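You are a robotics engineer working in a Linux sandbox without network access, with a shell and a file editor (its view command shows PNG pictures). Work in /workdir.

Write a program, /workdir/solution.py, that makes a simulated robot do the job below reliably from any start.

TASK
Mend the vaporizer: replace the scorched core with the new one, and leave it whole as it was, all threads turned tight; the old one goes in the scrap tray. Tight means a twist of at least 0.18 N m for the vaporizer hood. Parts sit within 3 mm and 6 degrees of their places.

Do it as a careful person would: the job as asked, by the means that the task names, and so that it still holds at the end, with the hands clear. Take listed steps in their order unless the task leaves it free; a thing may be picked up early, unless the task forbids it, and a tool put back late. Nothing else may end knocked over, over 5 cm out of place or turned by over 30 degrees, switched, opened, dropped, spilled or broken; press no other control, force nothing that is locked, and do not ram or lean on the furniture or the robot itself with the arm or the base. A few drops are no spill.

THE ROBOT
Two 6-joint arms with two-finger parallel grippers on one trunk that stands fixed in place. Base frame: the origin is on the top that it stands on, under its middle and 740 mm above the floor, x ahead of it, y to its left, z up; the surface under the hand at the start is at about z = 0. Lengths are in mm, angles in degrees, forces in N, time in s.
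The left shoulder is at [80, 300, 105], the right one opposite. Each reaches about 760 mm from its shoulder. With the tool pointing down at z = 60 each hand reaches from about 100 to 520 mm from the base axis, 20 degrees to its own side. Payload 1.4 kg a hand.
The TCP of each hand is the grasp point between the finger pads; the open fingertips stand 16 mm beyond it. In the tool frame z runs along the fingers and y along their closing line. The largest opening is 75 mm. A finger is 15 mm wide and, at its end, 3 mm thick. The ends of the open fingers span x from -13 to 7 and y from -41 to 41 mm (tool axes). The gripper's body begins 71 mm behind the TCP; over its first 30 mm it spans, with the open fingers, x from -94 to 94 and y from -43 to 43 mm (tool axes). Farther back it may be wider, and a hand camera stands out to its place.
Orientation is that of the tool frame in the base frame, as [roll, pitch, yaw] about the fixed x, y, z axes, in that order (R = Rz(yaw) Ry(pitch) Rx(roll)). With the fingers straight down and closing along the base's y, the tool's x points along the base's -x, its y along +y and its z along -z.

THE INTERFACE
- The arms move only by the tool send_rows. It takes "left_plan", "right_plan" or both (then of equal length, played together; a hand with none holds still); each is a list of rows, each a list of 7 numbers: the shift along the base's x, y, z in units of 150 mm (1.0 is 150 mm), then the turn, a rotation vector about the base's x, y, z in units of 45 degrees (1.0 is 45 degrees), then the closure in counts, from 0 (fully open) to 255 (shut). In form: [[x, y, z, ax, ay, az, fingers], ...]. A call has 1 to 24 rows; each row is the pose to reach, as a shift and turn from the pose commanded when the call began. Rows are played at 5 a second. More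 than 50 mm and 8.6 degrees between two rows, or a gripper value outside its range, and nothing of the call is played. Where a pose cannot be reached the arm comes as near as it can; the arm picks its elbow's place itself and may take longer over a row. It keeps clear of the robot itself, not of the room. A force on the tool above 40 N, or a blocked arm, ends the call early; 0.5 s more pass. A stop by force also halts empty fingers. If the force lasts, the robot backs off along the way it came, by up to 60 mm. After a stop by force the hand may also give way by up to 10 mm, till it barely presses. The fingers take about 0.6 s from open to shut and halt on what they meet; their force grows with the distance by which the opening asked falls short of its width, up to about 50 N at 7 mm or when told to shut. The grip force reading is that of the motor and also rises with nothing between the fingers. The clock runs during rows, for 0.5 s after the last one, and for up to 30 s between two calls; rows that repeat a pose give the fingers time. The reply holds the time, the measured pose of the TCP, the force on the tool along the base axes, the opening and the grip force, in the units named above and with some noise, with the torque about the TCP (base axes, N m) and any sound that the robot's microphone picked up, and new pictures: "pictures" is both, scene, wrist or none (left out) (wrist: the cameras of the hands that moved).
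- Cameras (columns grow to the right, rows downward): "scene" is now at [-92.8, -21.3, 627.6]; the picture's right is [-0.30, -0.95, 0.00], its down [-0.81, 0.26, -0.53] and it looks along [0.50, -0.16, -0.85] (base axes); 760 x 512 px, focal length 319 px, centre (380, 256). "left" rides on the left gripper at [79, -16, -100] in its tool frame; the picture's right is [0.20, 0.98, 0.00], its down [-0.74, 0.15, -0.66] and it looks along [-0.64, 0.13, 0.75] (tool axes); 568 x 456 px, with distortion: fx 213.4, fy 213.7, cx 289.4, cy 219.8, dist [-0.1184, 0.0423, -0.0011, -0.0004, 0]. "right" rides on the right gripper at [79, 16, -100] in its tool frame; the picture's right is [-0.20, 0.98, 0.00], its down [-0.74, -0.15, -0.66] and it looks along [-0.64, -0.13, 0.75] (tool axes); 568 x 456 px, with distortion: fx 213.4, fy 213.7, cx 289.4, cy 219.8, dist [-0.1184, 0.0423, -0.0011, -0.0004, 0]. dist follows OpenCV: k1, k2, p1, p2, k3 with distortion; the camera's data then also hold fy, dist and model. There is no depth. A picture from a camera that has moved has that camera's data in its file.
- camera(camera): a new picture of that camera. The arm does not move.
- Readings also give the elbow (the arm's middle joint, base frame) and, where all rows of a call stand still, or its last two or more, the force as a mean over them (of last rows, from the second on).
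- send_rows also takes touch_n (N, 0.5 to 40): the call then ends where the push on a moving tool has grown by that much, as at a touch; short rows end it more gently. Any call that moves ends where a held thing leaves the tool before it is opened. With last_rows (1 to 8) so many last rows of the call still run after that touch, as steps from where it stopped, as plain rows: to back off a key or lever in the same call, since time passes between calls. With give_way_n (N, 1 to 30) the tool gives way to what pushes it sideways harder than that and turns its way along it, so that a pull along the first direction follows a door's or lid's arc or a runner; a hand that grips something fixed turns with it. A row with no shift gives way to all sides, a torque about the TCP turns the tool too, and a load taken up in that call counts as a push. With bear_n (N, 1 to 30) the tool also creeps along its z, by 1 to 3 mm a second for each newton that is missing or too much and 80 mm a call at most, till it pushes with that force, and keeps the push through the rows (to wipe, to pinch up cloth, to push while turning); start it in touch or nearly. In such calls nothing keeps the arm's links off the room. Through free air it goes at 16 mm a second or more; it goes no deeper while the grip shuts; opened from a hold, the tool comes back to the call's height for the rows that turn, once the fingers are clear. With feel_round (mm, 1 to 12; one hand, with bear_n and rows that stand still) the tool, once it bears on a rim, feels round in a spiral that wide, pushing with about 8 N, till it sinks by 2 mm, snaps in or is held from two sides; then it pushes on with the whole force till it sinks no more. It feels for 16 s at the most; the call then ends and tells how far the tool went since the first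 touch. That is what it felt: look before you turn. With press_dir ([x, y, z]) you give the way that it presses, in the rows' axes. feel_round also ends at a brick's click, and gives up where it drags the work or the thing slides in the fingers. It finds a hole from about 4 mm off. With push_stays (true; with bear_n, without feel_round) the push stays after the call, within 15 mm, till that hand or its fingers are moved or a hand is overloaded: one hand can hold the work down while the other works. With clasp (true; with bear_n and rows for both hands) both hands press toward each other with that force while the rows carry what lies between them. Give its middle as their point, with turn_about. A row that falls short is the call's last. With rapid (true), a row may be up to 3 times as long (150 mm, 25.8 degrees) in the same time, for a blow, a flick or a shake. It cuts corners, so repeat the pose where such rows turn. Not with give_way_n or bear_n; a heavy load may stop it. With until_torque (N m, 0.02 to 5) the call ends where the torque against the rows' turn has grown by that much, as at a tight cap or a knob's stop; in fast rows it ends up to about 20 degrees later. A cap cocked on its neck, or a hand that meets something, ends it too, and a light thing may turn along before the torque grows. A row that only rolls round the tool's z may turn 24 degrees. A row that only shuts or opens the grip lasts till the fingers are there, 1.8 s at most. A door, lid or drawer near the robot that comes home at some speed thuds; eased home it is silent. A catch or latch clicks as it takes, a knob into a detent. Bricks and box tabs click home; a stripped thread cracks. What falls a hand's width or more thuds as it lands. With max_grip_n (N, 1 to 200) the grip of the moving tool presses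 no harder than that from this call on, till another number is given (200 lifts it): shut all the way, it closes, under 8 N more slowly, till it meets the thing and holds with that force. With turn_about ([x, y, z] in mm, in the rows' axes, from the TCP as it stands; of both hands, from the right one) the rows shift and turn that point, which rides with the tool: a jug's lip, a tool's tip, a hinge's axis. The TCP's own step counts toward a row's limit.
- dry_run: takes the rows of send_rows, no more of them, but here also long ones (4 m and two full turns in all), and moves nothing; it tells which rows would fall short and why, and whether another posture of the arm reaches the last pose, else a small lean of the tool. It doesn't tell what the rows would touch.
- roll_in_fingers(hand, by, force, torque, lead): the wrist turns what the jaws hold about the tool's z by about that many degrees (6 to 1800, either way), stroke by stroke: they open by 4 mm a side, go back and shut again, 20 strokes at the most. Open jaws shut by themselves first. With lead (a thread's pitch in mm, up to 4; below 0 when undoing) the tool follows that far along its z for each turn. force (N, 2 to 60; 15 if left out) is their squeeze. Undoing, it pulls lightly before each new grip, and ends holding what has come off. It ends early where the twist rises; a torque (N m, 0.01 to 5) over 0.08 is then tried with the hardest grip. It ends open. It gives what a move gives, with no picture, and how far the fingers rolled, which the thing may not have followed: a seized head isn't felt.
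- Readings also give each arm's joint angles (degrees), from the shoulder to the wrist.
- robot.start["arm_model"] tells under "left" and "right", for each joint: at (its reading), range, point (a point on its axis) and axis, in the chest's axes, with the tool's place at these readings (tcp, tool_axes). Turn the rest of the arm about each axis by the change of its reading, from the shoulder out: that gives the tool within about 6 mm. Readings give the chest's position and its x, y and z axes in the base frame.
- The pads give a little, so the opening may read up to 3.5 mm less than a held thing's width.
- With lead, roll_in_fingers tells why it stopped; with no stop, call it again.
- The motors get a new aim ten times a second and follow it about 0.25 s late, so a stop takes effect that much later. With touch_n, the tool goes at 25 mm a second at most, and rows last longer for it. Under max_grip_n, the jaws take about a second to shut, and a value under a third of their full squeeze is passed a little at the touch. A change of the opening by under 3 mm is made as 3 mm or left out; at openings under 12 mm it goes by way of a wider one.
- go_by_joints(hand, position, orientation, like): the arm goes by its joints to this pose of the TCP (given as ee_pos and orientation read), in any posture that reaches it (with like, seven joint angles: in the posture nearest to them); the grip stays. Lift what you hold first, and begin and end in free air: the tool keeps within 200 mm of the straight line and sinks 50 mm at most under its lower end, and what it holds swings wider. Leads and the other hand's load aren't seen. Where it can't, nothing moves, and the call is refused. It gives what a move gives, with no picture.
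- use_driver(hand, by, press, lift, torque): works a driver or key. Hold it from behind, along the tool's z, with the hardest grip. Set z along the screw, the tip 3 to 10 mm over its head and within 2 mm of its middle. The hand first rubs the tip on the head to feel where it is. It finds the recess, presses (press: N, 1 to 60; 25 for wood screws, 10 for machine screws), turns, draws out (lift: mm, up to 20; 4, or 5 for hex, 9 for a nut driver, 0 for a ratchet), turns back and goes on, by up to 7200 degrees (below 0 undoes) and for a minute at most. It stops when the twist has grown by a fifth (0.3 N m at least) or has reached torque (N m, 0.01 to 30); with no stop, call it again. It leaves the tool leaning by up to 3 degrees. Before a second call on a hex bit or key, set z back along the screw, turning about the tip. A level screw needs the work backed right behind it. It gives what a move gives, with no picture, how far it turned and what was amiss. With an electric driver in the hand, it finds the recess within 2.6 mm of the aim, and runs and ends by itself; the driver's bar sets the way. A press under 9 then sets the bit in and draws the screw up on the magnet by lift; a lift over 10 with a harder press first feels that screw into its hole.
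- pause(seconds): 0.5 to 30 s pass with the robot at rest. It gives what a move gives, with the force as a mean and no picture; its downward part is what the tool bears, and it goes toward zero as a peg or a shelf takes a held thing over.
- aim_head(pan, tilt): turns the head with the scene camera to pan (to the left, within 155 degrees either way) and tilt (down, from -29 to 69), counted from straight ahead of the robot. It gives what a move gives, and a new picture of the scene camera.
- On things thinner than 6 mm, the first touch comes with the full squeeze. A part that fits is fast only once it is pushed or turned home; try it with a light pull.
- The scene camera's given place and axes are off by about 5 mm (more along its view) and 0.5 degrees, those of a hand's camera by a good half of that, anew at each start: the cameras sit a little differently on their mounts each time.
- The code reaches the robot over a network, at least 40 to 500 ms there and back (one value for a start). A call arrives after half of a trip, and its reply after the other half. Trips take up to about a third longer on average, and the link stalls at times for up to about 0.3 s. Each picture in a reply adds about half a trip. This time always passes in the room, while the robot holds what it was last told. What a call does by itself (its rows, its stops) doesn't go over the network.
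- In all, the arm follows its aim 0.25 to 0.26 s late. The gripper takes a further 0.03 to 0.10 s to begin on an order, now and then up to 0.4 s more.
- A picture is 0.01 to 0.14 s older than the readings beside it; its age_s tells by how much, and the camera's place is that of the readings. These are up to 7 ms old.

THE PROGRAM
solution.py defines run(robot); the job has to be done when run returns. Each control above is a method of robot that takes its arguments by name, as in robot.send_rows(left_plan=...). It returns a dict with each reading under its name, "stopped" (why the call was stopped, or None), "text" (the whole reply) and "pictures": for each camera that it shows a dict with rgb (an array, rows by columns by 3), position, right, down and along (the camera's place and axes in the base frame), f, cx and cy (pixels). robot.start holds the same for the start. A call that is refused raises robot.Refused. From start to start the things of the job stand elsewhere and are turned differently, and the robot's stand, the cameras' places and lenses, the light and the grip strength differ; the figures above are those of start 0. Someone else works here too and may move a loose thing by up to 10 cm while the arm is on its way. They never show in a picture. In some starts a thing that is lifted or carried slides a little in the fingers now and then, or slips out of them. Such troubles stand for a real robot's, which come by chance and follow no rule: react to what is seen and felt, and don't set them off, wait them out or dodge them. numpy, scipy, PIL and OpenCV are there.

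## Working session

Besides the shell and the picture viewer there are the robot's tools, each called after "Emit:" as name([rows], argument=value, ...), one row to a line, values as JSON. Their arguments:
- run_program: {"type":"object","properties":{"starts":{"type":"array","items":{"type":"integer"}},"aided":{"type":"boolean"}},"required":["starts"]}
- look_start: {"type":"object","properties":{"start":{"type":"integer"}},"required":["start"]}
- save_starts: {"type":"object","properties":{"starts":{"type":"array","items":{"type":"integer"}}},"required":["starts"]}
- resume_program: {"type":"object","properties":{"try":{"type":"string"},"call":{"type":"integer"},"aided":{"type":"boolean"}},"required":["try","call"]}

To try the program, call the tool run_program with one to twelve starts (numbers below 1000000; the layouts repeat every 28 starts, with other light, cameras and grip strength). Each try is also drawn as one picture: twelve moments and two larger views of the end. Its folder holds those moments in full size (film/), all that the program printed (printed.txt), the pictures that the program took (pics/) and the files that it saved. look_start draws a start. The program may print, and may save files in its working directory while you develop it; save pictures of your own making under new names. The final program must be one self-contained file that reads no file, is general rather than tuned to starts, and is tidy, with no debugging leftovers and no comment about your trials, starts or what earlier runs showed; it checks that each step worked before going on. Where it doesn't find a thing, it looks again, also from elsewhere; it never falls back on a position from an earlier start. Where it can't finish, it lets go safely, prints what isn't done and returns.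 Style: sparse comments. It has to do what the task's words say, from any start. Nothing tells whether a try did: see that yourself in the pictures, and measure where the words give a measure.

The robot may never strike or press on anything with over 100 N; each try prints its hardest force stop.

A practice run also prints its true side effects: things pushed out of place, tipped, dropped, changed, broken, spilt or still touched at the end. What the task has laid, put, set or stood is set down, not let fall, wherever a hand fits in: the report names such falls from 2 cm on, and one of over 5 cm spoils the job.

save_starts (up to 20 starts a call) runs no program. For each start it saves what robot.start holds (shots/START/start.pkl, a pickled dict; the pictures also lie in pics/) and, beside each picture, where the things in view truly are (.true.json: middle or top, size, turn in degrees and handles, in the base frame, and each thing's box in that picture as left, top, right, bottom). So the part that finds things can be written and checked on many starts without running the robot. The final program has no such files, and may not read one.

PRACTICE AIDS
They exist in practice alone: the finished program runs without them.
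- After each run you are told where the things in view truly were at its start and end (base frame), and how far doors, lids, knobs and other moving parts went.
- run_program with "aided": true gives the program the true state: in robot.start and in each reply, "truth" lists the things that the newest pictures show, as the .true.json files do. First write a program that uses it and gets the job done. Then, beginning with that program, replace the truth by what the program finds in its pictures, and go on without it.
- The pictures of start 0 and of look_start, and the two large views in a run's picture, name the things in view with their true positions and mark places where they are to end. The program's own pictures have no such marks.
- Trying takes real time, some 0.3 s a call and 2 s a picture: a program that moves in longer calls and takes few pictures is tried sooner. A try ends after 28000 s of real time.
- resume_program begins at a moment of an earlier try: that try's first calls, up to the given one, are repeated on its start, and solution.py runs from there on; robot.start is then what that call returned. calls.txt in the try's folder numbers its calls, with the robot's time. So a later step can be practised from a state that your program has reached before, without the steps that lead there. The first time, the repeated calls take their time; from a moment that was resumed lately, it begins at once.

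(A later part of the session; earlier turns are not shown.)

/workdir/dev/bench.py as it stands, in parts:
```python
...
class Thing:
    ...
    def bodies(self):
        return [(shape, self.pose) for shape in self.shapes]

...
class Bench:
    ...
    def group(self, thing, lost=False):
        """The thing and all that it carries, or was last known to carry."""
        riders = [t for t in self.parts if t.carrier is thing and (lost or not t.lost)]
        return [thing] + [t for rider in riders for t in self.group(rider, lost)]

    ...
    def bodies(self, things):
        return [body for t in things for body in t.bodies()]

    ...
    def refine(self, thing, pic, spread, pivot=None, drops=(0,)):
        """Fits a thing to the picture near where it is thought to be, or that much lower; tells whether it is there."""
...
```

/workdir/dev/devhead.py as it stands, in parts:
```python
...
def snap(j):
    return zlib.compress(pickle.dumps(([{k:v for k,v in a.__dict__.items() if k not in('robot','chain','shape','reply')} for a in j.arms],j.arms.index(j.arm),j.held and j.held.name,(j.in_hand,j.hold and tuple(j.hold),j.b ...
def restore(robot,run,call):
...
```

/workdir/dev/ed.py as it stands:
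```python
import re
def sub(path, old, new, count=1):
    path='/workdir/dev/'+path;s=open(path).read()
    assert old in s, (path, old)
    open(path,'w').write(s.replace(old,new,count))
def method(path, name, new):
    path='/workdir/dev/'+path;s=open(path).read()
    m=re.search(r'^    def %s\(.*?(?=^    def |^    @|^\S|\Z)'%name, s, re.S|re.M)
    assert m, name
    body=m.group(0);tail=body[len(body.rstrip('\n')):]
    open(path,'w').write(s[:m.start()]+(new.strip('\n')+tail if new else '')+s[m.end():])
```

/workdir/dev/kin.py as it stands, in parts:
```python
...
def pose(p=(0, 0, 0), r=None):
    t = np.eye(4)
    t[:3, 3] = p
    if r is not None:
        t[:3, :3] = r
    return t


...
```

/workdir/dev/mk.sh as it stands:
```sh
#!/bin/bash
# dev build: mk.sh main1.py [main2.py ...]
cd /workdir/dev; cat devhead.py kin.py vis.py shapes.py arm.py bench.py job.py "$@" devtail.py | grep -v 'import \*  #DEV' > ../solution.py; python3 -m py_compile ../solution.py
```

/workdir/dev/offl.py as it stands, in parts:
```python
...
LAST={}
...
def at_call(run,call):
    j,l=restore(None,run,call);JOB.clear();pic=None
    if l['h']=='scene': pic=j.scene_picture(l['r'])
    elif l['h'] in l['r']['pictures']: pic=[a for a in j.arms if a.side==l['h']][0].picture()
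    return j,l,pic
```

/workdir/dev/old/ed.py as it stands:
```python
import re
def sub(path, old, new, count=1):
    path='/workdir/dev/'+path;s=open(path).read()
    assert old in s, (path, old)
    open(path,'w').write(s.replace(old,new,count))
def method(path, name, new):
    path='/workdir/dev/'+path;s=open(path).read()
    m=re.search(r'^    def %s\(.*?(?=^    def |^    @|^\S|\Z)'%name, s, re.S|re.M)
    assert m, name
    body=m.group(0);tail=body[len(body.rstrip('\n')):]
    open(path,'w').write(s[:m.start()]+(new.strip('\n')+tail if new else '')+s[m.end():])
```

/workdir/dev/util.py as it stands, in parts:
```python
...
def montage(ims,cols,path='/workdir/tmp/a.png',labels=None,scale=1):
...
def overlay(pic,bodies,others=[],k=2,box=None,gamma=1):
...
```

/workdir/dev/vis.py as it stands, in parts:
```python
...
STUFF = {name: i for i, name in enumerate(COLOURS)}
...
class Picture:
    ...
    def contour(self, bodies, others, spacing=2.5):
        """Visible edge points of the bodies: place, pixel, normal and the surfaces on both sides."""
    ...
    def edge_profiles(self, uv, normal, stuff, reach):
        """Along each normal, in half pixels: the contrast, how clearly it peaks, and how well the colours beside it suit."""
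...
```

```bash
cd /workdir/dev; cat arm.py kin.py
```

```text
from shapes import *  #DEV
from contextlib import suppress
from scipy.spatial.distance import cdist

ROW_UNITS = np.array([150., 150, 150, 45, 45, 45])
LINK_MASSES = [(1, 80, 240, 1.3), (2, 200, 420, 1.), (3, 350, 390, .45), (4, 335, 350, .4), (5, 320, 280, .7)]
LINK_BALLS = [(0, 60, 50, 50), *[(1, 80, z, 45) for z in (105, 170, 235, 300, 369)],
              *[(2, x, 429, 42) for x in (140, 200, 260, 325)], (3, 360, 365, 45)]
SHOULDER_BALLS = [(0, 80, z, 46) for z in (25, 65, 103)] + [(1, 80, z, 26) for z in range(140, 370, 30)]
# How far each joint trails its command, and where it rests, in degrees.
DRAG = np.array([.2, .33, .45, .3, .27, .28])
DROOP = np.array([0, -.03, .1, .02, 0, 0])


class Trouble(Exception):
    """The job cannot go on."""


class Mishap(Trouble):
    """A step went wrong and may be tried again."""


class OutOfReach(Trouble):
    """This arm cannot get at a part."""


class Slipped(Mishap):
    """The grip has gone slack."""


class Arm:
    """One arm, with a running estimate of how its true pose differs from its readings."""

    def __init__(self, robot, side):
        self.robot, self.side, self.chain, self.shape = robot, side, Chain(side), HandShape(side)
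        self.q, self.play, self.closure, self.unsure, self.barred = None, 0., 0., .5, []
        self.state, self.cov = np.zeros(36), np.eye(36)
        self.take(robot.start)
        self.cmd = self.read.copy()
        self.mount, self.mounted = inv(self.read) @ Picture(robot.start['pictures'][side]).pose, False

    def take(self, reply):
        self.reply = reply
        get = lambda name: np.array(reply[f'{self.side}_{name}'], float)
        self.read = pose(get('ee_pos'), Rot.from_euler('xyz', get('orientation'), degrees=True).as_matrix())
        self.width, self.force, self.twist = float(get('width')), float(get('finger_force')), get('torque')[2]
        joints = get('joint angles')[[0, 1, 3, 4, 5, 6]]
        q = self.chain.ik(self.read, joints)
        self.follow(joints if q is None else q)
        self.pose = moved(self.read, self.error(self.q))

    def follow(self, q):
        if self.q is not None:
            self.play = np.clip(self.play - (q[0] - self.q[0]) / .17, -1, 1)
            keep = np.ones(len(self.state))
            keep[3:12] = np.exp(-.03 - np.abs(q - self.q).max() / 25)
            self.state, self.cov = self.state * keep, self.cov * np.outer(keep, keep) + np.diag(1 - keep ** 2)
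        self.q = q

    def error_terms(self, q):
        """The usual error of the reading, and its growth with each unknown: passing errors,
        joint zeros, sag under the arm's weight, play in the first joint and the lengths of the links."""
        frames, (t, j) = self.chain.frames(q), self.chain.jacobian(q)
        load = np.zeros(6)
        for link, x, z, mass in LINK_MASSES:
            centre = apply(frames[link], [x, self.chain.foot[1], z])
            for i, f in enumerate(frames[:link + 1]):
                lever, axis = centre - apply(f, self.chain.points[i]), f[:3, :3] @ self.chain.axes[i]
                load[i] += .00981 * mass * (axis[1] * lever[0] - axis[0] * lever[1])
        shift = np.eye(6)[:, :3]
        terms = np.c_[0 * shift, j * .06, shift * .25, j * [.7, .7, .7, 1.5, 1.5, 1.5],
                      (j * load)[:, 1:5] * [.2, .2, .6, .6], j[:, 4] * np.tanh(load[4] / .05) * .3,
                      j[:, 0] * self.play * .06, np.kron(np.diag([.5, .3]), t[:3, :3]), shift * 1.5, shift @ frames[2][:3, :3]]
        return j @ (load * [0, .08, .08, .3, 0, 0]) + j[:, 0] * self.play * .16, terms

    def error(self, q):
        usual, terms = self.error_terms(q)
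        return usual + terms @ self.state

    def joints_for(self, target, seed=None, margin=.7):
        q = self.chain.ik(target, seed)
        if q is not None:
            q = self.chain.ik(moved(target, -self.error(q)), q)
        if q is not None and min(*(q - Q_LO), *(Q_HI - q), self.shoulder_gap(q) / 3) > margin:
            return q

    def joints_near(self, target, seed=None, margin=2., give=40.):
        """Joints for the pose, with the tool leaning outward by up to `give` degrees more if it has to."""
        axis = turned(self.chain.bearing(target[:3, 3]))[:, 1]
        for lean in (0, 1, 2.5, *range(5, int(give) + 1, 5)):
            q = self.joints_for(moved(target, [0, 0, 0, *(-lean * axis)]), seed, margin)
            if q is not None:
                return q

    def balls(self, q, width, load=(), links=LINK_BALLS):
        frames, hand = self.chain.frames(q), np.vstack([self.shape.balls(width), *load])
        tool = moved(frames[-1] @ self.chain.tool, self.error(q) if links is LINK_BALLS else [])
        links = [[*apply(frames[i], [x, self.chain.foot[1], z]), r] for i, x, z, r in links]
        return np.vstack([np.c_[apply(tool, hand[:, :3]), hand[:, 3]], links])

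    def shoulder_gap(self, q):
        hand, own = np.split(self.balls(q, 50, links=SHOULDER_BALLS), [-len(SHOULDER_BALLS)])
        return (cdist(hand[:, :3], own[:, :3]) - hand[:, 3:] - own[:, 3]).min()

    def send(self, commands, picture=False, **options):
        """Plays commanded poses; tells whether they ran to their end."""
        for i in range(0, len(commands), 24):
            part = commands[i:i + 24]
            rows = [[*map(float, gap(self.cmd, t) / ROW_UNITS), float(self.closure)] for t in part]
            extra = {'pictures': 'wrist'} if picture and i + 24 >= len(commands) else {}
            try:
                reply = self.robot.send_rows(**{self.side + '_plan': rows}, **extra, **options)
            except self.robot.Refused as refusal:
                raise Mishap(refusal) from refusal
            self.take(reply)
            self.cmd = part[-1]
            if reply['stopped'] or 'out of reach' in reply['text']:
                self.cmd, self.unsure = self.read.copy(), .9
            note(self)  #DEV
            if 'left the tool' in (reply['stopped'] or ''):
                raise Slipped(reply['stopped'])
            if reply['stopped'] and 'until_torque' not in options:
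                raise Mishap(reply['stopped'])
            if reply['stopped']:
                return False
            if norm(gap(self.cmd, part[-1])[:3]) > 8 or 'leant on' in reply['text']:
                self.barred.append(commands[-1])
                raise Mishap(f'something is in the way of the {self.side} arm')
        return True

    def drive(self, path, rest=1, **options):
        """Goes through joint positions, leading each joint by its friction."""
        commands, last, held = [self.cmd], self.q, self.chain.ik(self.cmd, self.q)
        lead = np.zeros(6) if held is None else (held - last + DROOP).clip(-DRAG, DRAG)
        for q in path:
            lead, last = (lead + 5 * (q - last)).clip(-DRAG, DRAG), q
            commands += between(commands[-1], self.chain.fk(q + lead - DROOP), 48, 8.4)
        return self.send(commands[1:] + commands[-1:] * rest, **options)

    def fly(self, path, **options):
        """Drives through free air. Where the arm comes to rest tells what it is commanded to, which a stop leaves open."""
        self.drive(path, **options)
        if len(path) > 2:
            print('   resid', round(self.unsure, 2), gap(self.chain.fk(path[-1]), self.read))  #DEV
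            self.cmd = moved(self.cmd, self.unsure * gap(self.chain.fk(path[-1]), self.read).clip(-8, 8))
            self.unsure = max(.15, self.unsure / (1 + self.unsure))

    def move(self, *targets, step=15., turn=7., give=2.5, **options):
        """Goes through true poses in straight lines."""
        path = [self.q]
        for a, b in zip((self.pose, *targets), targets):
            for t in between(a, b, step, turn):
                path.append(self.joints_near(t, path[-1], .7, give))
                if path[-1] is None:
                    raise Mishap(f'the {self.side} arm cannot reach {t[:3, 3].round()}')
        return self.drive(path[1:], **options)

    def settle(self, target, across, down, hover=10.):
        """Comes down to a pose. Short moves are lost in the friction, so a miss is tried again from above."""
        aim = target
        for slack in (1, 1, 1.15, 1.3, 1.5, 2):
            self.move(raised(aim, hover), raised(aim, hover), aim, step=9)
            miss = gap(self.pose, target)[:3]
            if norm(miss / [across, across, down]) < slack or abs(miss[2]) > 5:
                return
            aim = moved(target, (gap(target, aim)[:3] + .5 * miss).clip(-2, 2))

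    def set_width(self, width, **options):
        self.closure = 255 * (1 - np.clip(width, 0, 75) / 75)
        with suppress(Slipped):
            self.send([self.cmd] * 3, **options)

    def relax(self):
        self.send(between(self.cmd, self.read, 4, 3))

    def picture(self):
        if self.side not in self.reply['pictures']:
            self.send([self.cmd], picture=True)
        pic = Picture(self.reply['pictures'][self.side])
        pic.pose, pic.hand = self.pose @ self.mount, self.shape.bodies(self.pose, self.width)
        return pic

    def find_mount(self):
        """Finds where the camera sits from how it sees the fingers."""
        pic = self.picture()
        pic.pose, pic.ground = self.mount, 'room'
        motion, found, _ = pic.fit(self.shape.bodies(pose(), self.width), [], self.mount[:3, 3], [3, 3, 3, .35, .35, .35])
        print('   mount', found, (inv(motion) @ self.mount)[:3, 3])  #DEV
        if found > .6:
            self.mount, self.mounted = inv(motion) @ self.mount, True

    def sight(self, site, bodies, others, doubt):
        """Corrects the estimate of the arm from bodies that stand on the table at the site,
        which may have shifted and turned by about doubt. Gives the site's new pose."""
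        pic, pivot = self.picture(), site[:3, 3] + [0, 0, 80]
        carry = np.eye(6)
        carry[:3, 3:] = np.radians(np.cross(np.eye(3), pivot - self.pose[:3, 3]).T)
        h = -carry @ self.error_terms(self.q)[1]
        h[[0, 1, 5], [0, 1, 2]] = 1
        cov = self.cov.copy()
        cov[[0, 1, 2], [0, 1, 2]] += np.square([doubt, doubt, .7 * doubt])
        spread = h @ cov @ h.T + np.diag([.15, .15, .15, .1, .1, .1]) ** 2
        motion, found, info = pic.fit(bodies, pic.hand + others, pivot, np.linalg.cholesky(spread))
        seen = np.r_[apply(motion, pivot) - pivot, rotvec(motion)]
        print('   sight', round(found, 2), seen, 'sd', np.sqrt(np.diag(spread)))  #DEV
        if found < .5:
            return None
        gain = cov @ h.T @ inv(spread)
        self.state = self.state + gain @ seen
        self.cov = cov - gain @ (spread - inv(inv(spread) + info)) @ gain.T
        site = moved(site, [*self.state[:2], 0, 0, 0, self.state[2]])
        self.state[:3] = 0
        self.pose = moved(self.read, self.error(self.q))
        return site
import numpy as np
from numpy.linalg import inv, norm
from scipy.spatial.transform import Rotation as Rot

Q_REF = np.array([0., 0, 90, 90, 90, 0])
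Q_LO = np.array([-148., -88, 2, -88, 2, -118])
Q_HI = np.array([173., 118, 175, 88, 178, 118])
UP = np.array([0., 0, 1])


def rot(v):
    """Matrix of a rotation vector in degrees."""
    v = np.radians(np.asarray(v, float))
    a = np.sqrt(v @ v)
    if a < 1e-12:
        return np.eye(3)
    x, y, z = v / a
    k = np.array([[0, -z, y], [z, 0, -x], [-y, x, 0]])
    return np.eye(3) + np.sin(a) * k + (1 - np.cos(a)) * k @ k


def rotvec(m):
    return Rot.from_matrix(m[:3, :3]).as_rotvec(degrees=True)


def pose(p=(0, 0, 0), r=None):
    t = np.eye(4)
    t[:3, 3] = p
    if r is not None:
        t[:3, :3] = r
    return t


def apply(t, pts):
    return np.asarray(pts, float) @ t[:3, :3].T + t[:3, 3]


def gap(a, b):
    """Shift and turn that lead from pose a to pose b."""
    return np.r_[b[:3, 3] - a[:3, 3], rotvec(b[:3, :3] @ a[:3, :3].T)]


def moved(t, d):
    d = np.r_[d, np.zeros(6 - len(d))]
    return pose(t[:3, 3] + d[:3], rot(d[3:]) @ t[:3, :3])


def between(a, b, step, turn):
    d = gap(a, b)
    n = int(max(norm(d[:3]) / step, norm(d[3:]) / turn)) + 1
    return [moved(a, d * i / n) for i in range(1, n + 1)]


def raised(t, by):
    return moved(t, by * UP)


def azimuth(v):
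    return np.degrees(np.arctan2(v[1], v[0]))


def wrap(angle):
    return (angle + 180) % 360 - 180


def tilt_of(t):
    return np.degrees(np.arccos(np.clip(t[2, 2], -1, 1)))


def heading_of(t):
    return wrap(azimuth(t[:3, 1]) - 90)


def turned(heading, tilt=0):
    return rot([0, 0, heading]) @ rot([0, tilt, 0])


def hand_pose(p, heading, lean):
    """The tool with its fingertips round p, leaning from straight down toward the heading."""
    return pose(p, turned(heading, 180 - lean)) @ pose([1, 0, -9])


class Chain:
    def __init__(self, side):
        s = 1 if side == 'left' else -1
        y = 300. * s
        self.points = np.array([[60, y, 64.1], [80, y, 105], [80, y, 369], [325, y, 429], [364.5, y, 355], [325, y, 319.7]])
        self.axes = np.array([[0, 0, -s], [0, 1, 0], [0, 1, 0], [0, 1, 0], [s, 0, 0], [0, 0, s]], float)
        self.tool = pose([281, y, 188.74], np.diag([-1., 1, -1]))
        self.foot = self.points[0, :2]

    def frames(self, q):
        t, out = np.eye(4), []
        for p, a, d in zip(self.points, self.axes, q - Q_REF):
            r = rot(a * d)
            t = t @ pose(p - r @ p, r)
            out.append(t)
        return out

    def fk(self, q):
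        return self.frames(q)[-1] @ self.tool

    def jacobian(self, q):
        fr = self.frames(q)
        t = fr[-1] @ self.tool
        a = np.array([f[:3, :3] @ x for f, x in zip(fr, self.axes)])
        p = np.array([apply(f, x) for f, x in zip(fr, self.points)])
        return t, np.vstack([np.radians(np.cross(a, t[:3, 3] - p)).T, a.T])

    def bearing(self, p):
        return azimuth(p[:2] - self.foot)

    def ik(self, t, q=None):
        if q is None:
            q = np.array([self.bearing(t[:3, 3]) * self.axes[0, 2], 15, 90, 55, 90, 0.])
        for _ in range(40):
            now, j = self.jacobian(q)
            e = gap(now, t)
            if np.abs(e).max() < 0.005:
                return q
            d = np.linalg.solve(j.T @ j + 1e-4 * np.eye(6), j.T @ e)
            q = q + d * min(1, 20 / np.abs(d).max())
        return None
```

```bash
cd /workdir/dev; python3 - <<'E'
s=open('devhead.py').read()
s=s.replace("[{k:v for k,v in a.__dict__.items()","[{k:(v[-1] if k=='closure' and isinstance(v,list) else v) for k,v in a.__dict__.items()")
open('devhead.py','w').write(s)
E
./mk.sh x14.py; cat vis.py; ls ../runs | tail -14; grep -n "not on its thread" -B12 ../runs/032_start198/out.txt | head -40
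```

```text
from functools import cached_property

import cv2
from scipy import ndimage
from scipy.spatial import ConvexHull
from kin import *  #DEV

# The usual tone of each surface, and how much it varies.
COLOURS = {
    'table': ((5., -.15, -.13), (.35, .09, .09)), 'wood': ((4.3, .35, -.45), (.5, .1, .18)),
    'plate': ((5., .01, -.07), (.6, .09, .09)), 'teal': ((4.15, -1.35, -.08), (.6, .25, .09)),
    'black': ((3.9, -.06, -.04), (.5, .1, .1)), 'ceramic': ((5.33, -.01, -.06), (.35, .09, .09)),
    'steel': ((4.75, -.03, -.07), (.7, .1, .09)), 'red': ((4.54, .73, -.92), (.4, .09, .2)),
    'gold': ((4.47, .19, -1.1), (.6, .09, .3)), 'scorch': ((4.16, .33, -.55), (.6, .09, .16)),
    'tray': ((4.4, 1.05, -.22), (.4, .2, .12)), 'hand': ((4.2, -.05, -.03), (.4, .09, .09)),
    'blind': ((4.2, -.05, -.03), (.6, .09, .09)), 'room': ((5.1, -.06, -.06), (.3, .3, .3)),
}
STUFF = {name: i for i, name in enumerate(COLOURS)}
BOUNDS = np.array([(.9, .1, .09), (1, .22, .45), (.9, .09, .1), (1.3, .75, .25), (.8, .3, .3), (.7, .08, .1), (1.1, .2, .15), (1, .17, .6),
                   (1, .17, .75), (1.1, .16, .35), (1, .45, .35), (1, .25, .3), (9, 9, 9), (9, 9, 9)])
TONES, VARIES = np.array(list(COLOURS.values())).transpose(1, 0, 2)


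def tone(rgb):
    """Log brightness and two log colour ratios."""
    x = np.log(np.asarray(rgb, np.float32) + 20)
    return np.stack([x.mean(-1), x[..., 0] - x[..., 1], x[..., 2] - x[..., 1]], -1)


def likeness(tones, stuff):
    """From 1 to 0, how well tones suit a surface."""
    return 1 / (1 + ((((tones - TONES[stuff]) / BOUNDS[stuff]) ** 2).sum(-1)) ** 3)


def unit(v):
    return v / (norm(v, axis=-1, keepdims=True) + 1e-12)


def box_distance(beyond):
    return norm(beyond.clip(0), axis=1) + beyond.max(1).clip(None, 0)


class Lathe:
    """A solid of revolution: (radius, height, surface up to the next point) round its section."""

    def __init__(self, *profile):
        self.rz = np.array([p[:2] for p in profile], float)
        self.stuff = np.array([STUFF[p[2]] for p in profile[:-1]])
        self.radius, self.height = self.rz.max(0)

    def distance(self, p):
        return box_distance(np.c_[norm(p[:, :2], axis=1) - self.radius, np.maximum(-p[:, 2], p[:, 2] - self.height)])

    def hit(self, o, d):
        (r0, z0), (r1, z1) = self.rz[:-1].T[:, :, None], self.rz[1:].T[:, :, None]
        dd, od, oo = (d[:, :2] ** 2).sum(1), d[:, :2] @ o[:2], o[:2] @ o[:2]
        with np.errstate(all='ignore'):
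            t = (z0 - o[2]) / d[:, 2]
            r = np.sqrt(oo + 2 * od * t + dd * t * t)
            best = np.where((z0 == z1) & ((r - r0) * (r - r1) <= 0) & (t > 0), t, np.inf)
            k = (r1 - r0) / (z1 - z0)
            u, v = r0 + k * (o[2] - z0), k * d[:, 2]
            a, b = dd - v * v, od - u * v
            root = np.sqrt(b * b - a * (oo - u * u))
            for t in ((-b - root) / a, (-b + root) / a):
                z = o[2] + t * d[:, 2]
                best = np.where(((z - z0) * (z - z1) < 0) & (t > 0) & (t < best), t, best)
        face = best.argmin(0)
        return best.min(0), face, self.stuff[face]

    def outline(self, eye, step):
        pts, tans = [], []
        for r, z in np.unique(self.rz[self.rz[:, 0] > 1], axis=0):
            a = np.linspace(0, 2 * np.pi, max(8, int(2 * np.pi * r / step)), endpoint=False)
            pts.append(np.c_[r * np.cos(a), r * np.sin(a), z + 0 * a])
            tans.append(np.c_[-np.sin(a), np.cos(a), 0 * a])
        far, toward = np.hypot(*eye[:2]) + 1e-6, np.arctan2(eye[1], eye[0])
        for (r0, z0), (r1, z1) in zip(self.rz, self.rz[1:]):
            c = 2 if z0 == z1 else (r0 + (r1 - r0) / (z1 - z0) * (eye[2] - z0)) / far
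            if abs(c) < 1:
                n = int(np.hypot(r1 - r0, z1 - z0) / step) + 1
                for a in toward + np.arccos(c) * np.array([1, -1]):
                    p, q = (np.array([r * np.cos(a), r * np.sin(a), z]) for r, z in ((r0, z0), (r1, z1)))
                    pts.append(p + np.outer((np.arange(n) + .5) / n, q - p))
                    tans.append(np.tile(unit(q - p), (n, 1)))
        return np.vstack(pts), np.vstack(tans)


class Convex:
    def __init__(self, corners, stuff):
        self.hull, self.stuff = ConvexHull(corners), STUFF[stuff]
        self.planes = self.hull.equations

    def hit(self, o, d):
        slope = self.planes[:, :3] @ d.T
        with np.errstate(all='ignore'):
            t = -(self.planes[:, :3] @ o + self.planes[:, 3])[:, None] / slope
        enter, leave = np.where(slope < 0, t, -np.inf).max(0), np.where(slope >= 0, t, np.inf).min(0)
        return np.where((enter < leave) & (enter > 0), enter, np.inf), np.zeros(len(d), int), np.full(len(d), self.stuff)

    def edges(self, eye):
        front = self.planes[:, :3] @ eye + self.planes[:, 3] > 0
        return [self.hull.points[np.delete(self.hull.simplices[i], k)]
                for i, k in zip(*np.nonzero(front[:, None] & ~front[self.hull.neighbors]))]

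    def outline(self, eye, step):
        pts, tans = [np.zeros((0, 3))], [np.zeros((0, 3))]
        for p, q in self.edges(eye):
            n = int(norm(q - p) / step / 1.5) + 1
            pts.append(p + np.outer((np.arange(n) + .5) / n, q - p))
            tans.append(np.tile(unit(q - p), (n, 1)))
        return np.vstack(pts), np.vstack(tans)


class Slab(Convex):
    """A box about the z axis whose edges are rounded."""

    def __init__(self, half_x, half_y, low, high, bevel, stuff):
        self.middle, self.bevel, self.stuff = np.array([0, 0, (low + high) / 2]), bevel, STUFF[stuff]
        self.half = np.array([half_x, half_y, (high - low) / 2]) - bevel
        n = np.mgrid[-2:3, -2:3, -2:3].reshape(3, -1).T
        n = unit(n[(np.abs(n).max(1) == 2) & (np.abs(n).min(1) != 1)].astype(float))
        self.planes = np.c_[n, -(np.abs(n) @ self.half + bevel + n @ self.middle)]

    def distance(self, p):
        return box_distance(np.abs(p - self.middle) - self.half) - self.bevel

    def edges(self, eye):
        out = []
        for k in range(3):
            across = [i for i in range(3) if i != k]
            for sign in np.array([[1, 1], [1, -1], [-1, 1], [-1, -1]]):
                corner = self.middle[across] + sign * self.half[across]
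                v = eye[across] - corner
                for way in (1, -1):
                    a = np.arctan2(v[1], v[0]) + way * np.arccos(min(1, self.bevel / np.hypot(*v)))
                    n = np.array([np.cos(a), np.sin(a)])
                    if (n * sign >= 0).all():
                        ends = np.zeros((2, 3))
                        ends[:, across] = corner + self.bevel * n
                        ends[:, k] = self.middle[k] + self.half[k] * np.array([-1, 1])
                        out.append(ends)
        return out


class Balls:
    """Spheres (x, y, z, radius) that hide what lies behind them."""

    def __init__(self, balls):
        self.balls = balls

    def hit(self, o, d):
        centres = self.balls[:, :3] - o
        along = centres @ d.T
        struck = (along > 0) & ((centres ** 2).sum(1)[:, None] - along ** 2 < self.balls[:, 3:] ** 2)
        return np.where(struck, along, np.inf).min(0), np.zeros(len(d), int), np.full(len(d), STUFF['blind'])


class Picture:
    def __init__(self, data):
        self.rgb = np.asarray(data['rgb'], np.float32)
        self.f = np.array([data['f'], data.get('fy', data['f'])])
        self.c = np.array([data['cx'], data['cy']]) - .5
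        self.dist = np.asarray(data.get('dist', np.zeros(5)), float)
        axes = Rot.from_matrix(np.c_[data['right'], data['down'], data['along']]).as_matrix()
        self.pose = pose(data['position'], axes)
        self.size = np.array(self.rgb.shape[1::-1])
        self.ground, self.hand = 'table', []

    @cached_property
    def tones(self):
        """The tone of each pixel, balanced on the green of the table."""
        t = tone(cv2.GaussianBlur(self.rgb, (0, 0), .8))
        green, warm = -(t[..., 1] + t[..., 2]) / 2, (t[..., 1] - t[..., 2]) / 2
        table = t[(t[..., 0] > 4.1) & (green > .08) & (green < .22) & (np.abs(warm) < .2)]
        return t + np.float32(TONES[STUFF['table']] - np.median(table, 0)) if len(table) > 500 else t

    def shows(self, stuff):
        return np.float32(likeness(self.tones, STUFF[stuff]))

    def bend(self, xy):
        k1, k2, p1, p2, k3 = self.dist
        x, y = xy[..., 0], xy[..., 1]
        r = x * x + y * y
        skew = np.stack([2 * p1 * x * y + p2 * (r + 2 * x * x), p1 * (r + 2 * y * y) + 2 * p2 * x * y], -1)
        return (1 + r * (k1 + r * (k2 + r * k3)))[..., None], skew

    def project(self, pts):
        p = apply(inv(self.pose), pts)
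        xy = np.clip(p[..., :2] / np.maximum(p[..., 2:], 1e-3), -20, 20)
        gain, skew = self.bend(xy)
        return (xy * gain + skew) * self.f + self.c

    def rays(self, uv):
        xy = seen = (np.asarray(uv, float) - self.c) / self.f
        for _ in range(10):
            gain, skew = self.bend(xy)
            xy = (seen - skew) / gain
        return unit(np.concatenate([xy, np.ones_like(xy[..., :1])], -1)) @ self.pose[:3, :3].T

    def on_level(self, uv, z):
        d, eye = self.rays(uv), self.pose[:3, 3]
        return eye + d * (z - eye[2]) / np.minimum(d[..., 2:], -1e-3)

    def inside(self, uv, margin=3):
        return ((uv > margin) & (uv < self.size - 1 - margin)).all(-1)

    def sample(self, uv, image=None):
        uv = np.asarray(uv, np.float32)
        return cv2.remap(self.rgb if image is None else image, uv[..., 0], uv[..., 1], cv2.INTER_CUBIC,
                         borderMode=cv2.BORDER_REPLICATE)

    def cast(self, uv, bodies):
        """Distance, body, face and surface that each pixel should show."""
        d, eye = self.rays(uv), self.pose[:3, 3]
        depth, which = np.full(len(d), 1e5), np.full(len(d), -1)
        face, stuff = np.zeros(len(d), int), np.full(len(d), STUFF[self.ground])
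        for i, (shape, t) in enumerate(bodies):
            far, f, s = shape.hit(apply(inv(t), eye), d @ inv(t)[:3, :3].T)
            near = far < depth
            depth[near], which[near], face[near], stuff[near] = far[near], i, f[near], s[near]
        return depth, which, face, stuff

    def contour(self, bodies, others, spacing=2.5):
        """Visible edge points of the bodies: place, pixel, normal and the surfaces on both sides."""
        eye, pts, tans = self.pose[:3, 3], [], []
        for shape, t in bodies:
            p, d = shape.outline(apply(inv(t), eye), spacing * norm(t[:3, 3] - eye) / self.f[0])
            pts.append(apply(t, p))
            tans.append(d @ t[:3, :3].T)
        pts, tans = np.vstack(pts), np.vstack(tans)
        uv = self.project(pts)
        keep = self.inside(uv)
        pts, tans, uv = pts[keep], tans[keep], uv[keep]
        normal = unit(self.project(pts + .05 * tans) - uv)[:, ::-1] * [1, -1]
        depth, which, face, stuff = (x.reshape(2, -1) for x in
                                     self.cast(np.vstack([uv - 1.2 * normal, uv + 1.2 * normal]), bodies + others))
        keep = (which[0] != which[1]) | (face[0] != face[1])
        keep &= (stuff != STUFF['blind']).all(0) & ((which < len(bodies)) | (stuff != STUFF['hand'])).all(0)
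        keep &= (stuff != STUFF['hand']).any(0)
        keep[keep] = self.cast(uv[keep], bodies + others)[0] > norm(pts[keep] - eye, axis=1) - 2.5
        return pts[keep], uv[keep], normal[keep], stuff.T[keep]

    def agreement(self, bodies, others):
        """How far the bodies' pixels have their colours, how far they lack those of what lies behind,
        and how far the pixels round them have these."""
        eye = self.pose[:3, 3]
        corners = np.vstack([self.project(apply(t, s.outline(apply(inv(t), eye), 10)[0])) for s, t in bodies])
        low, high = corners.min(0).clip(-self.size), np.minimum(corners.max(0), 2 * self.size)
        margin = 3 + (high - low) / 8
        uv = np.dstack(np.meshgrid(*np.linspace(low - margin, high + margin, 40).T))
        tones, uv = self.sample(uv, self.tones).reshape(-1, 3), uv.reshape(-1, 2)
        (near, which, _, stuff), (far, _, _, behind) = self.cast(uv, bodies), self.cast(uv, others)
        own = self.inside(uv) & (near < far)
        rim = ndimage.binary_dilation(which.reshape(40, 40) >= 0, iterations=5).ravel() & (which < 0)
        if not own.any() or not rim.any():
            return 0., 0., 0.
        usual = np.where(self.inside(uv) & (behind < STUFF['hand']), likeness(tones, behind), .5)
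        unlike = 1 - np.max([likeness(tones, s) for s in np.unique(stuff[own])], 0)
        return likeness(tones, stuff)[own].mean(), 1 - usual[own].mean(), np.maximum(usual, .6 * unlike)[rim].mean()

    def edge_profiles(self, uv, normal, stuff, reach):
        """Along each normal, in half pixels: the contrast, how clearly it peaks, and how well the colours beside it suit."""
        s = np.arange(-2 * reach - 4, 2 * reach + 5) / 2
        line = uv[:, None] + s[:, None] * normal[:, None]
        side = (normal[:, ::-1] * [1, -1])[:, None]
        rgb = (self.sample(line - side) + self.sample(line) + self.sample(line + side)).clip(0, 765) / 3
        step = norm(rgb[:, 6:-2] + rgb[:, 5:-3] - rgb[:, 3:-5] - rgb[:, 2:-6], axis=2) / 3
        t = tone(rgb)
        seen = t[:, 8:] - t[:, :-8]
        want = (TONES[stuff[:, 1]] - TONES[stuff[:, 0]])[:, None]
        scale = np.hypot(VARIES[stuff[:, 0]], VARIES[stuff[:, 1]])[:, None]
        seen, want = seen / scale, want / scale
        power = (want ** 2).sum(2)
        share = ((seen * want).sum(2) / (power + 1e-6)).clip(.6, 1.5)
        miss = ((seen - share[..., None] * want) ** 2).sum(2) / (1 + .03 * power)
        peak = np.pad((step[:, 1:-1] >= step[:, :-2]) & (step[:, 1:-1] > step[:, 2:]), ((0, 0), (1, 1)))
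        clear = peak * step ** 2 / (step ** 2 + (3 + .03 * rgb[:, 4:-4].mean(2)) ** 2)
        return step, clear * np.sqrt(step / (cv2.dilate(step, np.ones((1, 13))) + 1e-6)), np.exp(-miss / 2)

    def evidence(self, bodies, others):
        """The log odds, up to a constant, that the picture shows the bodies just there."""
        _, uv, normal, stuff = self.contour(bodies, others)
        if len(uv) < 12:
            return -np.inf
        clear = (self.edge_profiles(uv, normal, stuff, 4)[1] * np.exp(-.5 * (np.arange(-8, 9) / 1.6) ** 2)).max(1)
        inner = stuff[:, 0] == stuff[:, 1]
        edges, creases = np.average(clear, weights=np.where(inner, .2, 1)), (clear[inner].sum() + 1) / (inner.sum() + 4)
        signs = [edges, creases, min(1, len(uv) / 250), *self.agreement(bodies, others)]
        self.signs = signs  #DEV
        return np.log(np.add(signs, [.05, .05, 0, .05, .05, .05])) @ [13, 3, 4.5, 2.5, 2, 7]

    def fit(self, bodies, others, pivot, spread, search=True):
        """Moves the bodies as one until their edges lie on those of the picture.

        spread: how far they may be off, as shifts and turns about the pivot (six numbers, or a 6 x k matrix).
        Gives the motion, the share of the edges that were found and the information about the six numbers.
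        """
        basis = np.asarray(spread, float)
        basis = np.diag(basis)[:, basis > 0] if basis.ndim == 1 else basis
        x, rng = np.zeros(basis.shape[1]), np.random.default_rng(0)
        motion, found, info = np.eye(4), 0., np.zeros((6, 6))
        for wide in ((1., .25, 0, 0) if search else (0, 0)):
            pts, uv, normal, stuff = self.contour([(s, motion @ t) for s, t in bodies], others, 3.5 if wide else 2.5)
            if len(pts) < 12:
                return motion, 0., np.zeros((6, 6))
            shift = np.stack([((self.project(pts + .01 * e) - uv) * normal).sum(1) / .01 for e in np.eye(3)], 1)
            full = np.c_[shift, np.radians(np.cross(pts - apply(motion, pivot), shift))]
            jac = full @ basis
            reach = int(min(60, 4 + 3 * wide * norm(jac, axis=1).max()))
            step, clear, suits = self.edge_profiles(uv, normal, stuff, reach)
            merit = clear * suits
            dx = best_shift(merit, jac, x, wide, rng) if wide else np.zeros_like(x)
            row, col = np.nonzero(merit > .03)
            a, b, c = step[row, col - 1], step[row, col], step[row, col + 1]
            at, worth = (col + .5 * (a - c) / (a - 2 * b + c)) / 2 - reach, merit[row, col]
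            for width in (1.3, 1., .8, .7, .6, .6):
                off = at - jac[row] @ dx
                w = worth * np.exp(-.5 * (off / width) ** 2)
                total = np.bincount(row, w, len(pts))
                w = w / (total[row] + .15) * EDGE_WEIGHT
                h = (jac[row].T * w) @ jac[row]
                dx = dx + np.linalg.solve(h + np.eye(len(x)), jac[row].T @ (w * off) - x - dx)
            x = x + dx
            motion = moved(pose(pivot), basis @ x) @ pose(-np.asarray(pivot))
            plain = np.where(stuff[:, 0] != stuff[:, 1], 1, .2)
            found, info = (total > .2) @ plain / plain.sum(), (full[row].T * w) @ full[row]
        self.last = pts[row], normal[row], uv[row] + normal[row] * at[:, None], w, stuff[row]  #DEV
        return motion, found, info


EDGE_WEIGHT = .5


def best_shift(merit, jac, x, wide, rng):
    """Random search, from coarse to fine, for the motion that puts most edge points on an edge."""
    rows, middle = np.arange(len(jac))[:, None], merit.shape[1] // 2
    pixels = np.sqrt((jac ** 2).sum(1).mean())
    seeds, radius = np.zeros((1, len(x))), 1.3 * wide
    while True:
        width = max(.8, .22 * radius * pixels)
        half = int(4 * width) + 1
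        padded = np.pad(merit, ((0, 0), (half, half)))
        soft = np.max([padded[:, i:i + merit.shape[1]] * np.exp(-.5 * ((i - half) / 2 / width) ** 2)
                       for i in range(2 * half + 1)], 0)
        soft[:, [0, -1]] = 0
        tries = np.vstack([seeds, seeds[rng.integers(len(seeds), size=250 * len(x))]
                           + radius * rng.standard_normal((250 * len(x), len(x)))])
        cols = np.rint(2 * jac @ tries.T + middle).astype(int).clip(0, merit.shape[1] - 1)
        score = soft[rows, cols].mean(0) - .004 * ((x + tries) ** 2).sum(1)
        seeds = tries[np.argsort(-score)[:20]]
        if radius * pixels < 1.2:
            return seeds[0]
        radius *= .55
031_start170
031_start189
032_start154
032_start155
032_start157
032_start159
032_start160
032_start162
032_start163
032_start172
032_start175
032_start177
032_start198
032_start217
77-34 hood>aside [401.5 193.  142.4] lag [-2.5  0.4  0.1 -0. ] F [-0.8, -2.1, 0.1] Mz 0.06 w 53.0 30.7
78-35 hood>aside [396.7 177.9 144.4] lag [-2.1  0.1  1.2 -0.7] F [-1.1, 1.5, 0.0] Mz 0.0 w 53.0 31.1
79-36 hood>aside [396.2 178.5 143.2] lag [-2.5  0.9 -0.  -0.6] F [-0.1, 1.9, -1.2] Mz -0.06 w 74.1 0.1
80-37 hood>aside [402.  193.2 143.6] lag [-1.9  0.6 -0.5  0.1] F [-2.9, -1.1, -1.2] Mz 0.02 w 74.1 0.0
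81-   sight 0.88 [0.16 0.12 0.21 0.03 0.02 0.04] sd [0.83 0.82 0.58 0.15 0.18 0.43]
82-   fit vaporizer hood 0.52 [402.9 183.8 117.8] tilt 0.4 moved [-0.4 -0.7 -1. ] ERR [-0.1  2.8  0.8] ttilt 0
83-38 hood>aside [401.6 193.1 143.2] lag [-2.3  0.5 -0.7 -0. ] F [-1.7, -1.7, 0.5] Mz -0.03 w 53.2 31.8
84-39 hood>aside [396.7 177.8 144.9] lag [-2.3 -0.1  0.6 -0.2] F [-1.6, 1.1, 0.1] Mz -0.06 w 53.2 30.9
85-40 hood>aside [397.  177.8 145. ] lag [-2.   0.   0.7 -0.2] F [-0.1, 1.6, -0.4] Mz -0.01 w 74.1 0.1
86-41 hood>aside [401.9 193.  143.7] lag [-2.   0.5 -1.1  0. ] F [-2.2, -1.0, -1.2] Mz 0.04 w 74.1 0.1
87-   sight 0.88 [ 0.11 -0.09  0.17  0.02 -0.02  0.03] sd [0.83 0.82 0.57 0.14 0.17 0.43]
88-   fit vaporizer hood 0.45 [402.9 183.7 118.9] tilt 0.4 moved [-0.4 -0.7 -0.5] ERR [-0.1  2.7  0.9] ttilt 0
89:MISHAP the hood is not on its thread
```

```bash
cd /workdir; cat dev/crop.py dev/offl.py dev/util.py dev/show.sh dev/f.sh; grep "fit vaporizer hood" runs/032_start198/out.txt | awk '{print $4}' | tr '\n' ' '; for d in runs/03[012]_*; do echo $d $(grep "fit vaporizer hood" $d/out.txt | grep -v any | awk '{print $4}' | sort -n | head -4); done; ./py dev/crop.py 0 1 032_start198:37,41
```

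```text
# crop.py half k RUN:call,call ...
from util import *
half,k=int(sys.argv[1]),float(sys.argv[2]);ims=[];lab=[]
for a in sys.argv[3:]:
    run,calls=a.split(':');s,L=load(run)
    for i in map(int,calls.split(',')):
        r=L[i-1]['r']
        for h,d in r['pictures'].items():
            p=Picture(d);ims.append(overlay(p,[],k=k,box=(apply(readT(r,h),[0,0,25]),half) if half and h!='scene' else None));lab.append(f'{run}:{i}')
montage(ims,max(1,1500//max(i.shape[1] for i in ims)),labels=lab)
# offline helpers
from util import *
import bench,job
from job import *
exec(open('/workdir/dev/devhead.py').read().split('def restore')[0].split('def note(a)')[0])
exec('def restore'+open('/workdir/dev/devhead.py').read().split('def restore')[1].replace("pickle.load(open(f'/workdir/runs/{run}/log.pkl','rb'))","cached(run)"))
import functools
cached=functools.lru_cache(1)(load)
LAST={}
def _seen(th,at,found,pic,*more): LAST.update(at=at,merit=found,more=more)
bench.seen=_seen
TN={'vaporizer':'desk vaporizer'}
def at_call(run,call):
    j,l=restore(None,run,call);JOB.clear();pic=None
    if l['h']=='scene': pic=j.scene_picture(l['r'])
    elif l['h'] in l['r']['pictures']: pic=[a for a in j.arms if a.side==l['h']][0].picture()
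    return j,l,pic
import os;os.environ["OMP_NUM_THREADS"]="1";os.environ["OPENBLAS_NUM_THREADS"]="1"
import sys,pickle,glob,json,cv2,numpy as np
sys.path.insert(0,'/workdir/dev')
from kin import *
np.set_printoptions(precision=2,suppress=True,linewidth=200)
def load(name): return pickle.load(open(glob.glob(f'/workdir/runs/{name}/log.pkl')[0],'rb'))
def montage(ims,cols,path='/workdir/tmp/a.png',labels=None,scale=1):
    h=max(i.shape[0] for i in ims);w=max(i.shape[1] for i in ims);rows=-(-len(ims)//cols)
    o=np.zeros((rows*h,cols*w,3),np.uint8)
    for k,i in enumerate(ims):
        i=np.ascontiguousarray(i).copy()
        if i.ndim==2:i=np.dstack([i]*3)
        if labels: cv2.putText(i,str(labels[k]),(3,14),0,.5,(255,255,0),1,cv2.LINE_AA)
        o[k//cols*h:k//cols*h+i.shape[0],k%cols*w:k%cols*w+i.shape[1]]=i
    if scale!=1:o=cv2.resize(o,None,fx=scale,fy=scale,interpolation=cv2.INTER_AREA if scale<1 else cv2.INTER_CUBIC)
    cv2.imwrite(path,o[...,::-1])
def thing(r,n):
    for t in r['truth']:
        if t['name']==n: return t
def readT(r,h): return pose(r[h+'_ee_pos'], Rot.from_euler('xyz', r[h+'_orientation'], degrees=True).as_matrix())
def overlay(pic,bodies,others=[],k=2,box=None,gamma=1):
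    im=cv2.resize((255*(pic.rgb.clip(0,255)/255)**gamma).astype(np.uint8),None,fx=k,fy=k,interpolation=cv2.INTER_CUBIC)
    if bodies:
      pts,uv,n,st=pic.contour(bodies,others)
      for u in (uv+.5)*k-.5: cv2.circle(im,(int(u[0]*16),int(u[1]*16)),10,(255,0,255),-1,cv2.LINE_AA,4)
    if box is not None:
        c,h=box; c=pic.project(np.array(c,float)) if len(c)==3 else c
        im=cv2.getRectSubPix(im,(int(2*h*k),int(2*h*k)),(float(c[0]*k),float(c[1]*k)))
    return im[::-1,::-1] if pic.dist.any() else im
from shapes import *
HS={h:HandShape(h) for h in('left','right')}
def mount_of(r,h):
    p=Picture(r['pictures'][h]);p.pose=inv(readT(r,h))@p.pose;p.ground='room'
    m,f,_=p.fit(HS[h].bodies(pose(),r[h+'_width']),[],p.pose[:3,3],[2.5,2.5,2.5,.4,.4,.4])
    return inv(m)@p.pose
cv2.setNumThreads(0)
#!/bin/bash
# show.sh RUN [from] [n]
grep -v 'sight\|travel\|^  File\|^    [a-z~^ ]' /workdir/runs/$1/out.txt | sed 's/F \[[^]]*\] //; s/np.float64//g; s/  */ /g' | cut -c1-130 | awk -v a=${2:-1} '$1+0>=a && $1~/^[0-9]+$/{on=1} on' | head -${3:-60}
#!/bin/bash
# f.sh RUN fromline toline
sed -n "$2,$3p" /workdir/runs/$1/out.txt | grep -v 'resid\|sight' | sed 's/F \[[^]]*\] //; s/np.float64//g; s/np.int64//g; s/Mz [^ ]* //; s/moved \[[^]]*\] //; s/  */ /g' | cut -c1-130
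14.51 0.55 0.48 0.51 0.48 0.49 0.51 0.52 0.56 0.52 0.45 14.27 0.51 0.54 0.46 0.51 0.5 0.52 0.48 0.52 0.46 0.53 runs/030_start136 0.62 0.62 0.63 0.63
runs/030_start137 0.49 0.49 0.5 0.51
runs/030_start138 0.58 0.59 0.62 0.62
runs/030_start139 0.59 0.62 0.62 0.62
runs/030_start140 0.55 0.56 0.57 0.58
runs/030_start141 0.52 0.53 0.53 0.54
runs/030_start142 0.6 0.66 0.67 0.7
runs/030_start143 0.65 0.66 0.67 0.67
runs/030_start146 0.56 0.57 0.58 0.59
runs/030_start150 0.57 0.59 0.59 0.61
runs/030_start158 0.63 0.65 0.66 0.66
runs/030_start161 0.74 0.75 0.75 0.75
runs/031_start144 0.62 0.64 0.64 0.65
runs/031_start145 0.68 0.68 0.69 0.69
runs/031_start147 0.61 0.65 0.66 0.67
runs/031_start148 0.49 0.52 0.53 0.53
runs/031_start149 0.62 0.62 0.63 0.64
runs/031_start151 0.56 0.6 0.61 0.61
runs/031_start152 0.65 0.71 0.71 0.71
runs/031_start153 0.58 0.58 0.61 0.63
runs/031_start156 0.63 0.64 0.64 0.65
runs/031_start167 0.61 0.62 0.62 0.63
runs/031_start170 0.62 0.66 0.68 0.68
runs/031_start189 0.66 0.68 0.7 0.72
runs/032_start154 0.53 0.61 0.62 0.62
runs/032_start155 0.7 0.71 0.72 0.72
runs/032_start157 0.64 0.66 0.66 0.67
runs/032_start159 0.61 0.62 0.64 0.64
runs/032_start160 0.67 0.67 0.68 0.68
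runs/032_start162 0.65 0.65 0.66 0.67
runs/032_start163 0.68 0.68 0.7 0.7
runs/032_start172 0.68 0.7 0.7 0.71
runs/032_start175 0.66 0.69 0.72 0.74
runs/032_start177 0.66 0.66 0.67 0.68
runs/032_start198 0.45 0.46 0.46 0.48
runs/032_start217 0.5 0.53 0.54 0.54
```

View /workdir/tmp/a.png

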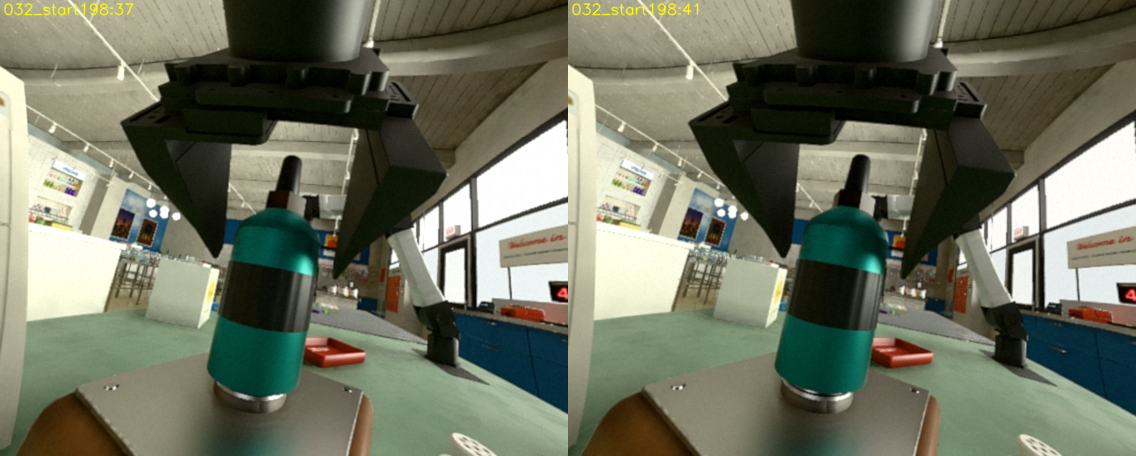

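```bash
cd /workdir; cat > tmp/h1.py <<'E'
from offl import *
import vis
for run,calls in (('032_start198',(21,29,37,41)),('030_start137',(21,29,37,41)),('030_start161',(21,29,37))):
  for c in calls:
    for cc in range(c,c+5):
        j,l,pic=at_call(run,cc)
        if pic is not None: break
    b=j.bench;b.refine(b.hood,pic,[.5,.5,1.2,.3,.3,0]);print(run,cc,round(LAST['merit'],2),b.hood.pose[2,3].round(1),end=' | ')
  print()
E
./py tmp/h1.py; cp dev/vis.py tmp/vis_old.py; cd dev; python3 - <<'E'
from ed import *
sub('vis.py',"""        face, stuff = np.zeros(len(d), int), np.full(len(d), STUFF[self.ground])
""","""        face, stuff = np.zeros(len(d), int), np.where(eye[2] + 800 * d[:, 2] < 0, STUFF[self.ground], STUFF['room'])
""")
E
cd ..; ./py tmp/h1.py
```

```text
032_start198 21 0.46 65.5 | 032_start198 29 0.48 67.4 | 032_start198 37 0.5 70.0 | 032_start198 41 0.44 71.4 | 
MOVED desk vaporizer [403.0, 181.0, 38.0] [266.0, -137.0, 38.0] -105.0 -121.0
MOVED leaflet [614.0, 415.0, 133.0] [542.0, 219.0, 133.0] -86.0 -83.0
MOVED scrap tray [348.0, -134.0, 11.0] [365.0, -420.0, 11.0] -134.0 -59.0
030_start137 24 0.68 66.5 | 030_start137 32 0.68 68.8 | 030_start137 40 0.69 70.9 | 030_start137 43 0.5 76.7 | 
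MOVED desk vaporizer [266.0, -137.0, 38.0] [247.0, 272.0, 38.0] -121.0 -133.0
MOVED scrap tray [365.0, -420.0, 11.0] [339.0, -127.0, 11.0] -59.0 -56.0
MOVED leaflet [542.0, 219.0, 133.0] [515.0, 480.0, 133.0] -83.0 -106.0
030_start161 23 0.83 67.4 | 030_start161 31 0.84 69.4 | 030_start161 38 0.86 72.1 | 
032_start198 21 0.57 65.5 | 032_start198 29 0.56 67.4 | 032_start198 37 0.57 69.9 | 032_start198 41 0.52 71.1 | 
MOVED desk vaporizer [403.0, 181.0, 38.0] [266.0, -137.0, 38.0] -105.0 -121.0
MOVED leaflet [614.0, 415.0, 133.0] [542.0, 219.0, 133.0] -86.0 -83.0
MOVED scrap tray [348.0, -134.0, 11.0] [365.0, -420.0, 11.0] -134.0 -59.0
030_start137 24 0.7 66.5 | 030_start137 32 0.68 68.9 | 030_start137 40 0.69 71.0 | 030_start137 43 0.36 71.0 | 
MOVED desk vaporizer [266.0, -137.0, 38.0] [247.0, 272.0, 38.0] -121.0 -133.0
MOVED scrap tray [365.0, -420.0, 11.0] [339.0, -127.0, 11.0] -59.0 -56.0
MOVED leaflet [542.0, 219.0, 133.0] [515.0, 480.0, 133.0] -83.0 -106.0
030_start161 23 0.83 67.4 | 030_start161 31 0.84 69.4 | 030_start161 38 0.86 72.1 | 
```

```bash
cd /workdir; cat > tmp/h2.py <<'E'
from offl import *
from collections import defaultdict
N=list(STUFF)
ims=[]
for run,cc in (('032_start198',41),('032_start217',41),('030_start161',38)):
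    for cc in range(cc,cc+4):
        j,l,pic=at_call(run,cc)
        if pic is not None: break
    b=j.bench;b.refine(b.hood,pic,[.5,.5,3,.3,.3,0]);print(run,cc,round(LAST['merit'],2))
    others=pic.hand+b.bodies(b.others(*b.group(b.hood)));bod=b.bodies(b.group(b.hood))
    _,uv,n,st=pic.contour(bod,others);step,clear,suits=pic.edge_profiles(uv,n,st,2)
    D=defaultdict(list)
    for s,c,u in zip(st,clear,suits):
        k=c[2:-2].argmax()+2;D[tuple(sorted(N[i] for i in s))].append((c[k],u[k]))
    for k,v in D.items(): print('   ',k,len(v),np.mean(v,0))
    ims.append(overlay(pic,bod,others,k=2,box=(b.hood.centre+[0,0,15],140)))
montage(ims,3)
E
./py tmp/h2.py | grep -v MOVED
```

```text
032_start198 41 0.51
    ('teal', 'wood') 38 [0.92 0.35]
    ('teal', 'teal') 50 [0.63 0.65]
    ('room', 'teal') 81 [0.82 0.62]
    ('steel', 'teal') 23 [0.8  0.82]
    ('plate', 'teal') 30 [0.89 0.75]
    ('black', 'teal') 76 [0.72 0.58]
    ('black', 'table') 12 [0.73 0.51]
    ('black', 'room') 87 [0.86 0.7 ]
    ('table', 'teal') 18 [0.98 0.68]
    ('teal', 'tray') 8 [0.99 0.5 ]
    ('black', 'wood') 9 [0.64 0.33]
    ('room', 'wood') 30 [0.48 0.35]
032_start217 42 0.68
    ('table', 'teal') 60 [0.77 0.65]
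    ('teal', 'teal') 77 [0.56 0.72]
    ('plate', 'teal') 40 [0.99 0.37]
    ('steel', 'teal') 14 [0.93 0.78]
    ('black', 'plate') 20 [0.99 0.39]
    ('black', 'teal') 54 [0.87 0.62]
    ('black', 'table') 18 [0.99 0.37]
    ('black', 'wood') 1 [0.98 0.16]
030_start161 38 0.85
    ('table', 'teal') 62 [0.86 0.73]
    ('teal', 'teal') 79 [0.48 0.76]
    ('plate', 'teal') 56 [0.94 0.76]
    ('black', 'plate') 26 [0.99 0.82]
    ('black', 'teal') 56 [0.87 0.72]
    ('black', 'table') 14 [0.99 0.49]
```

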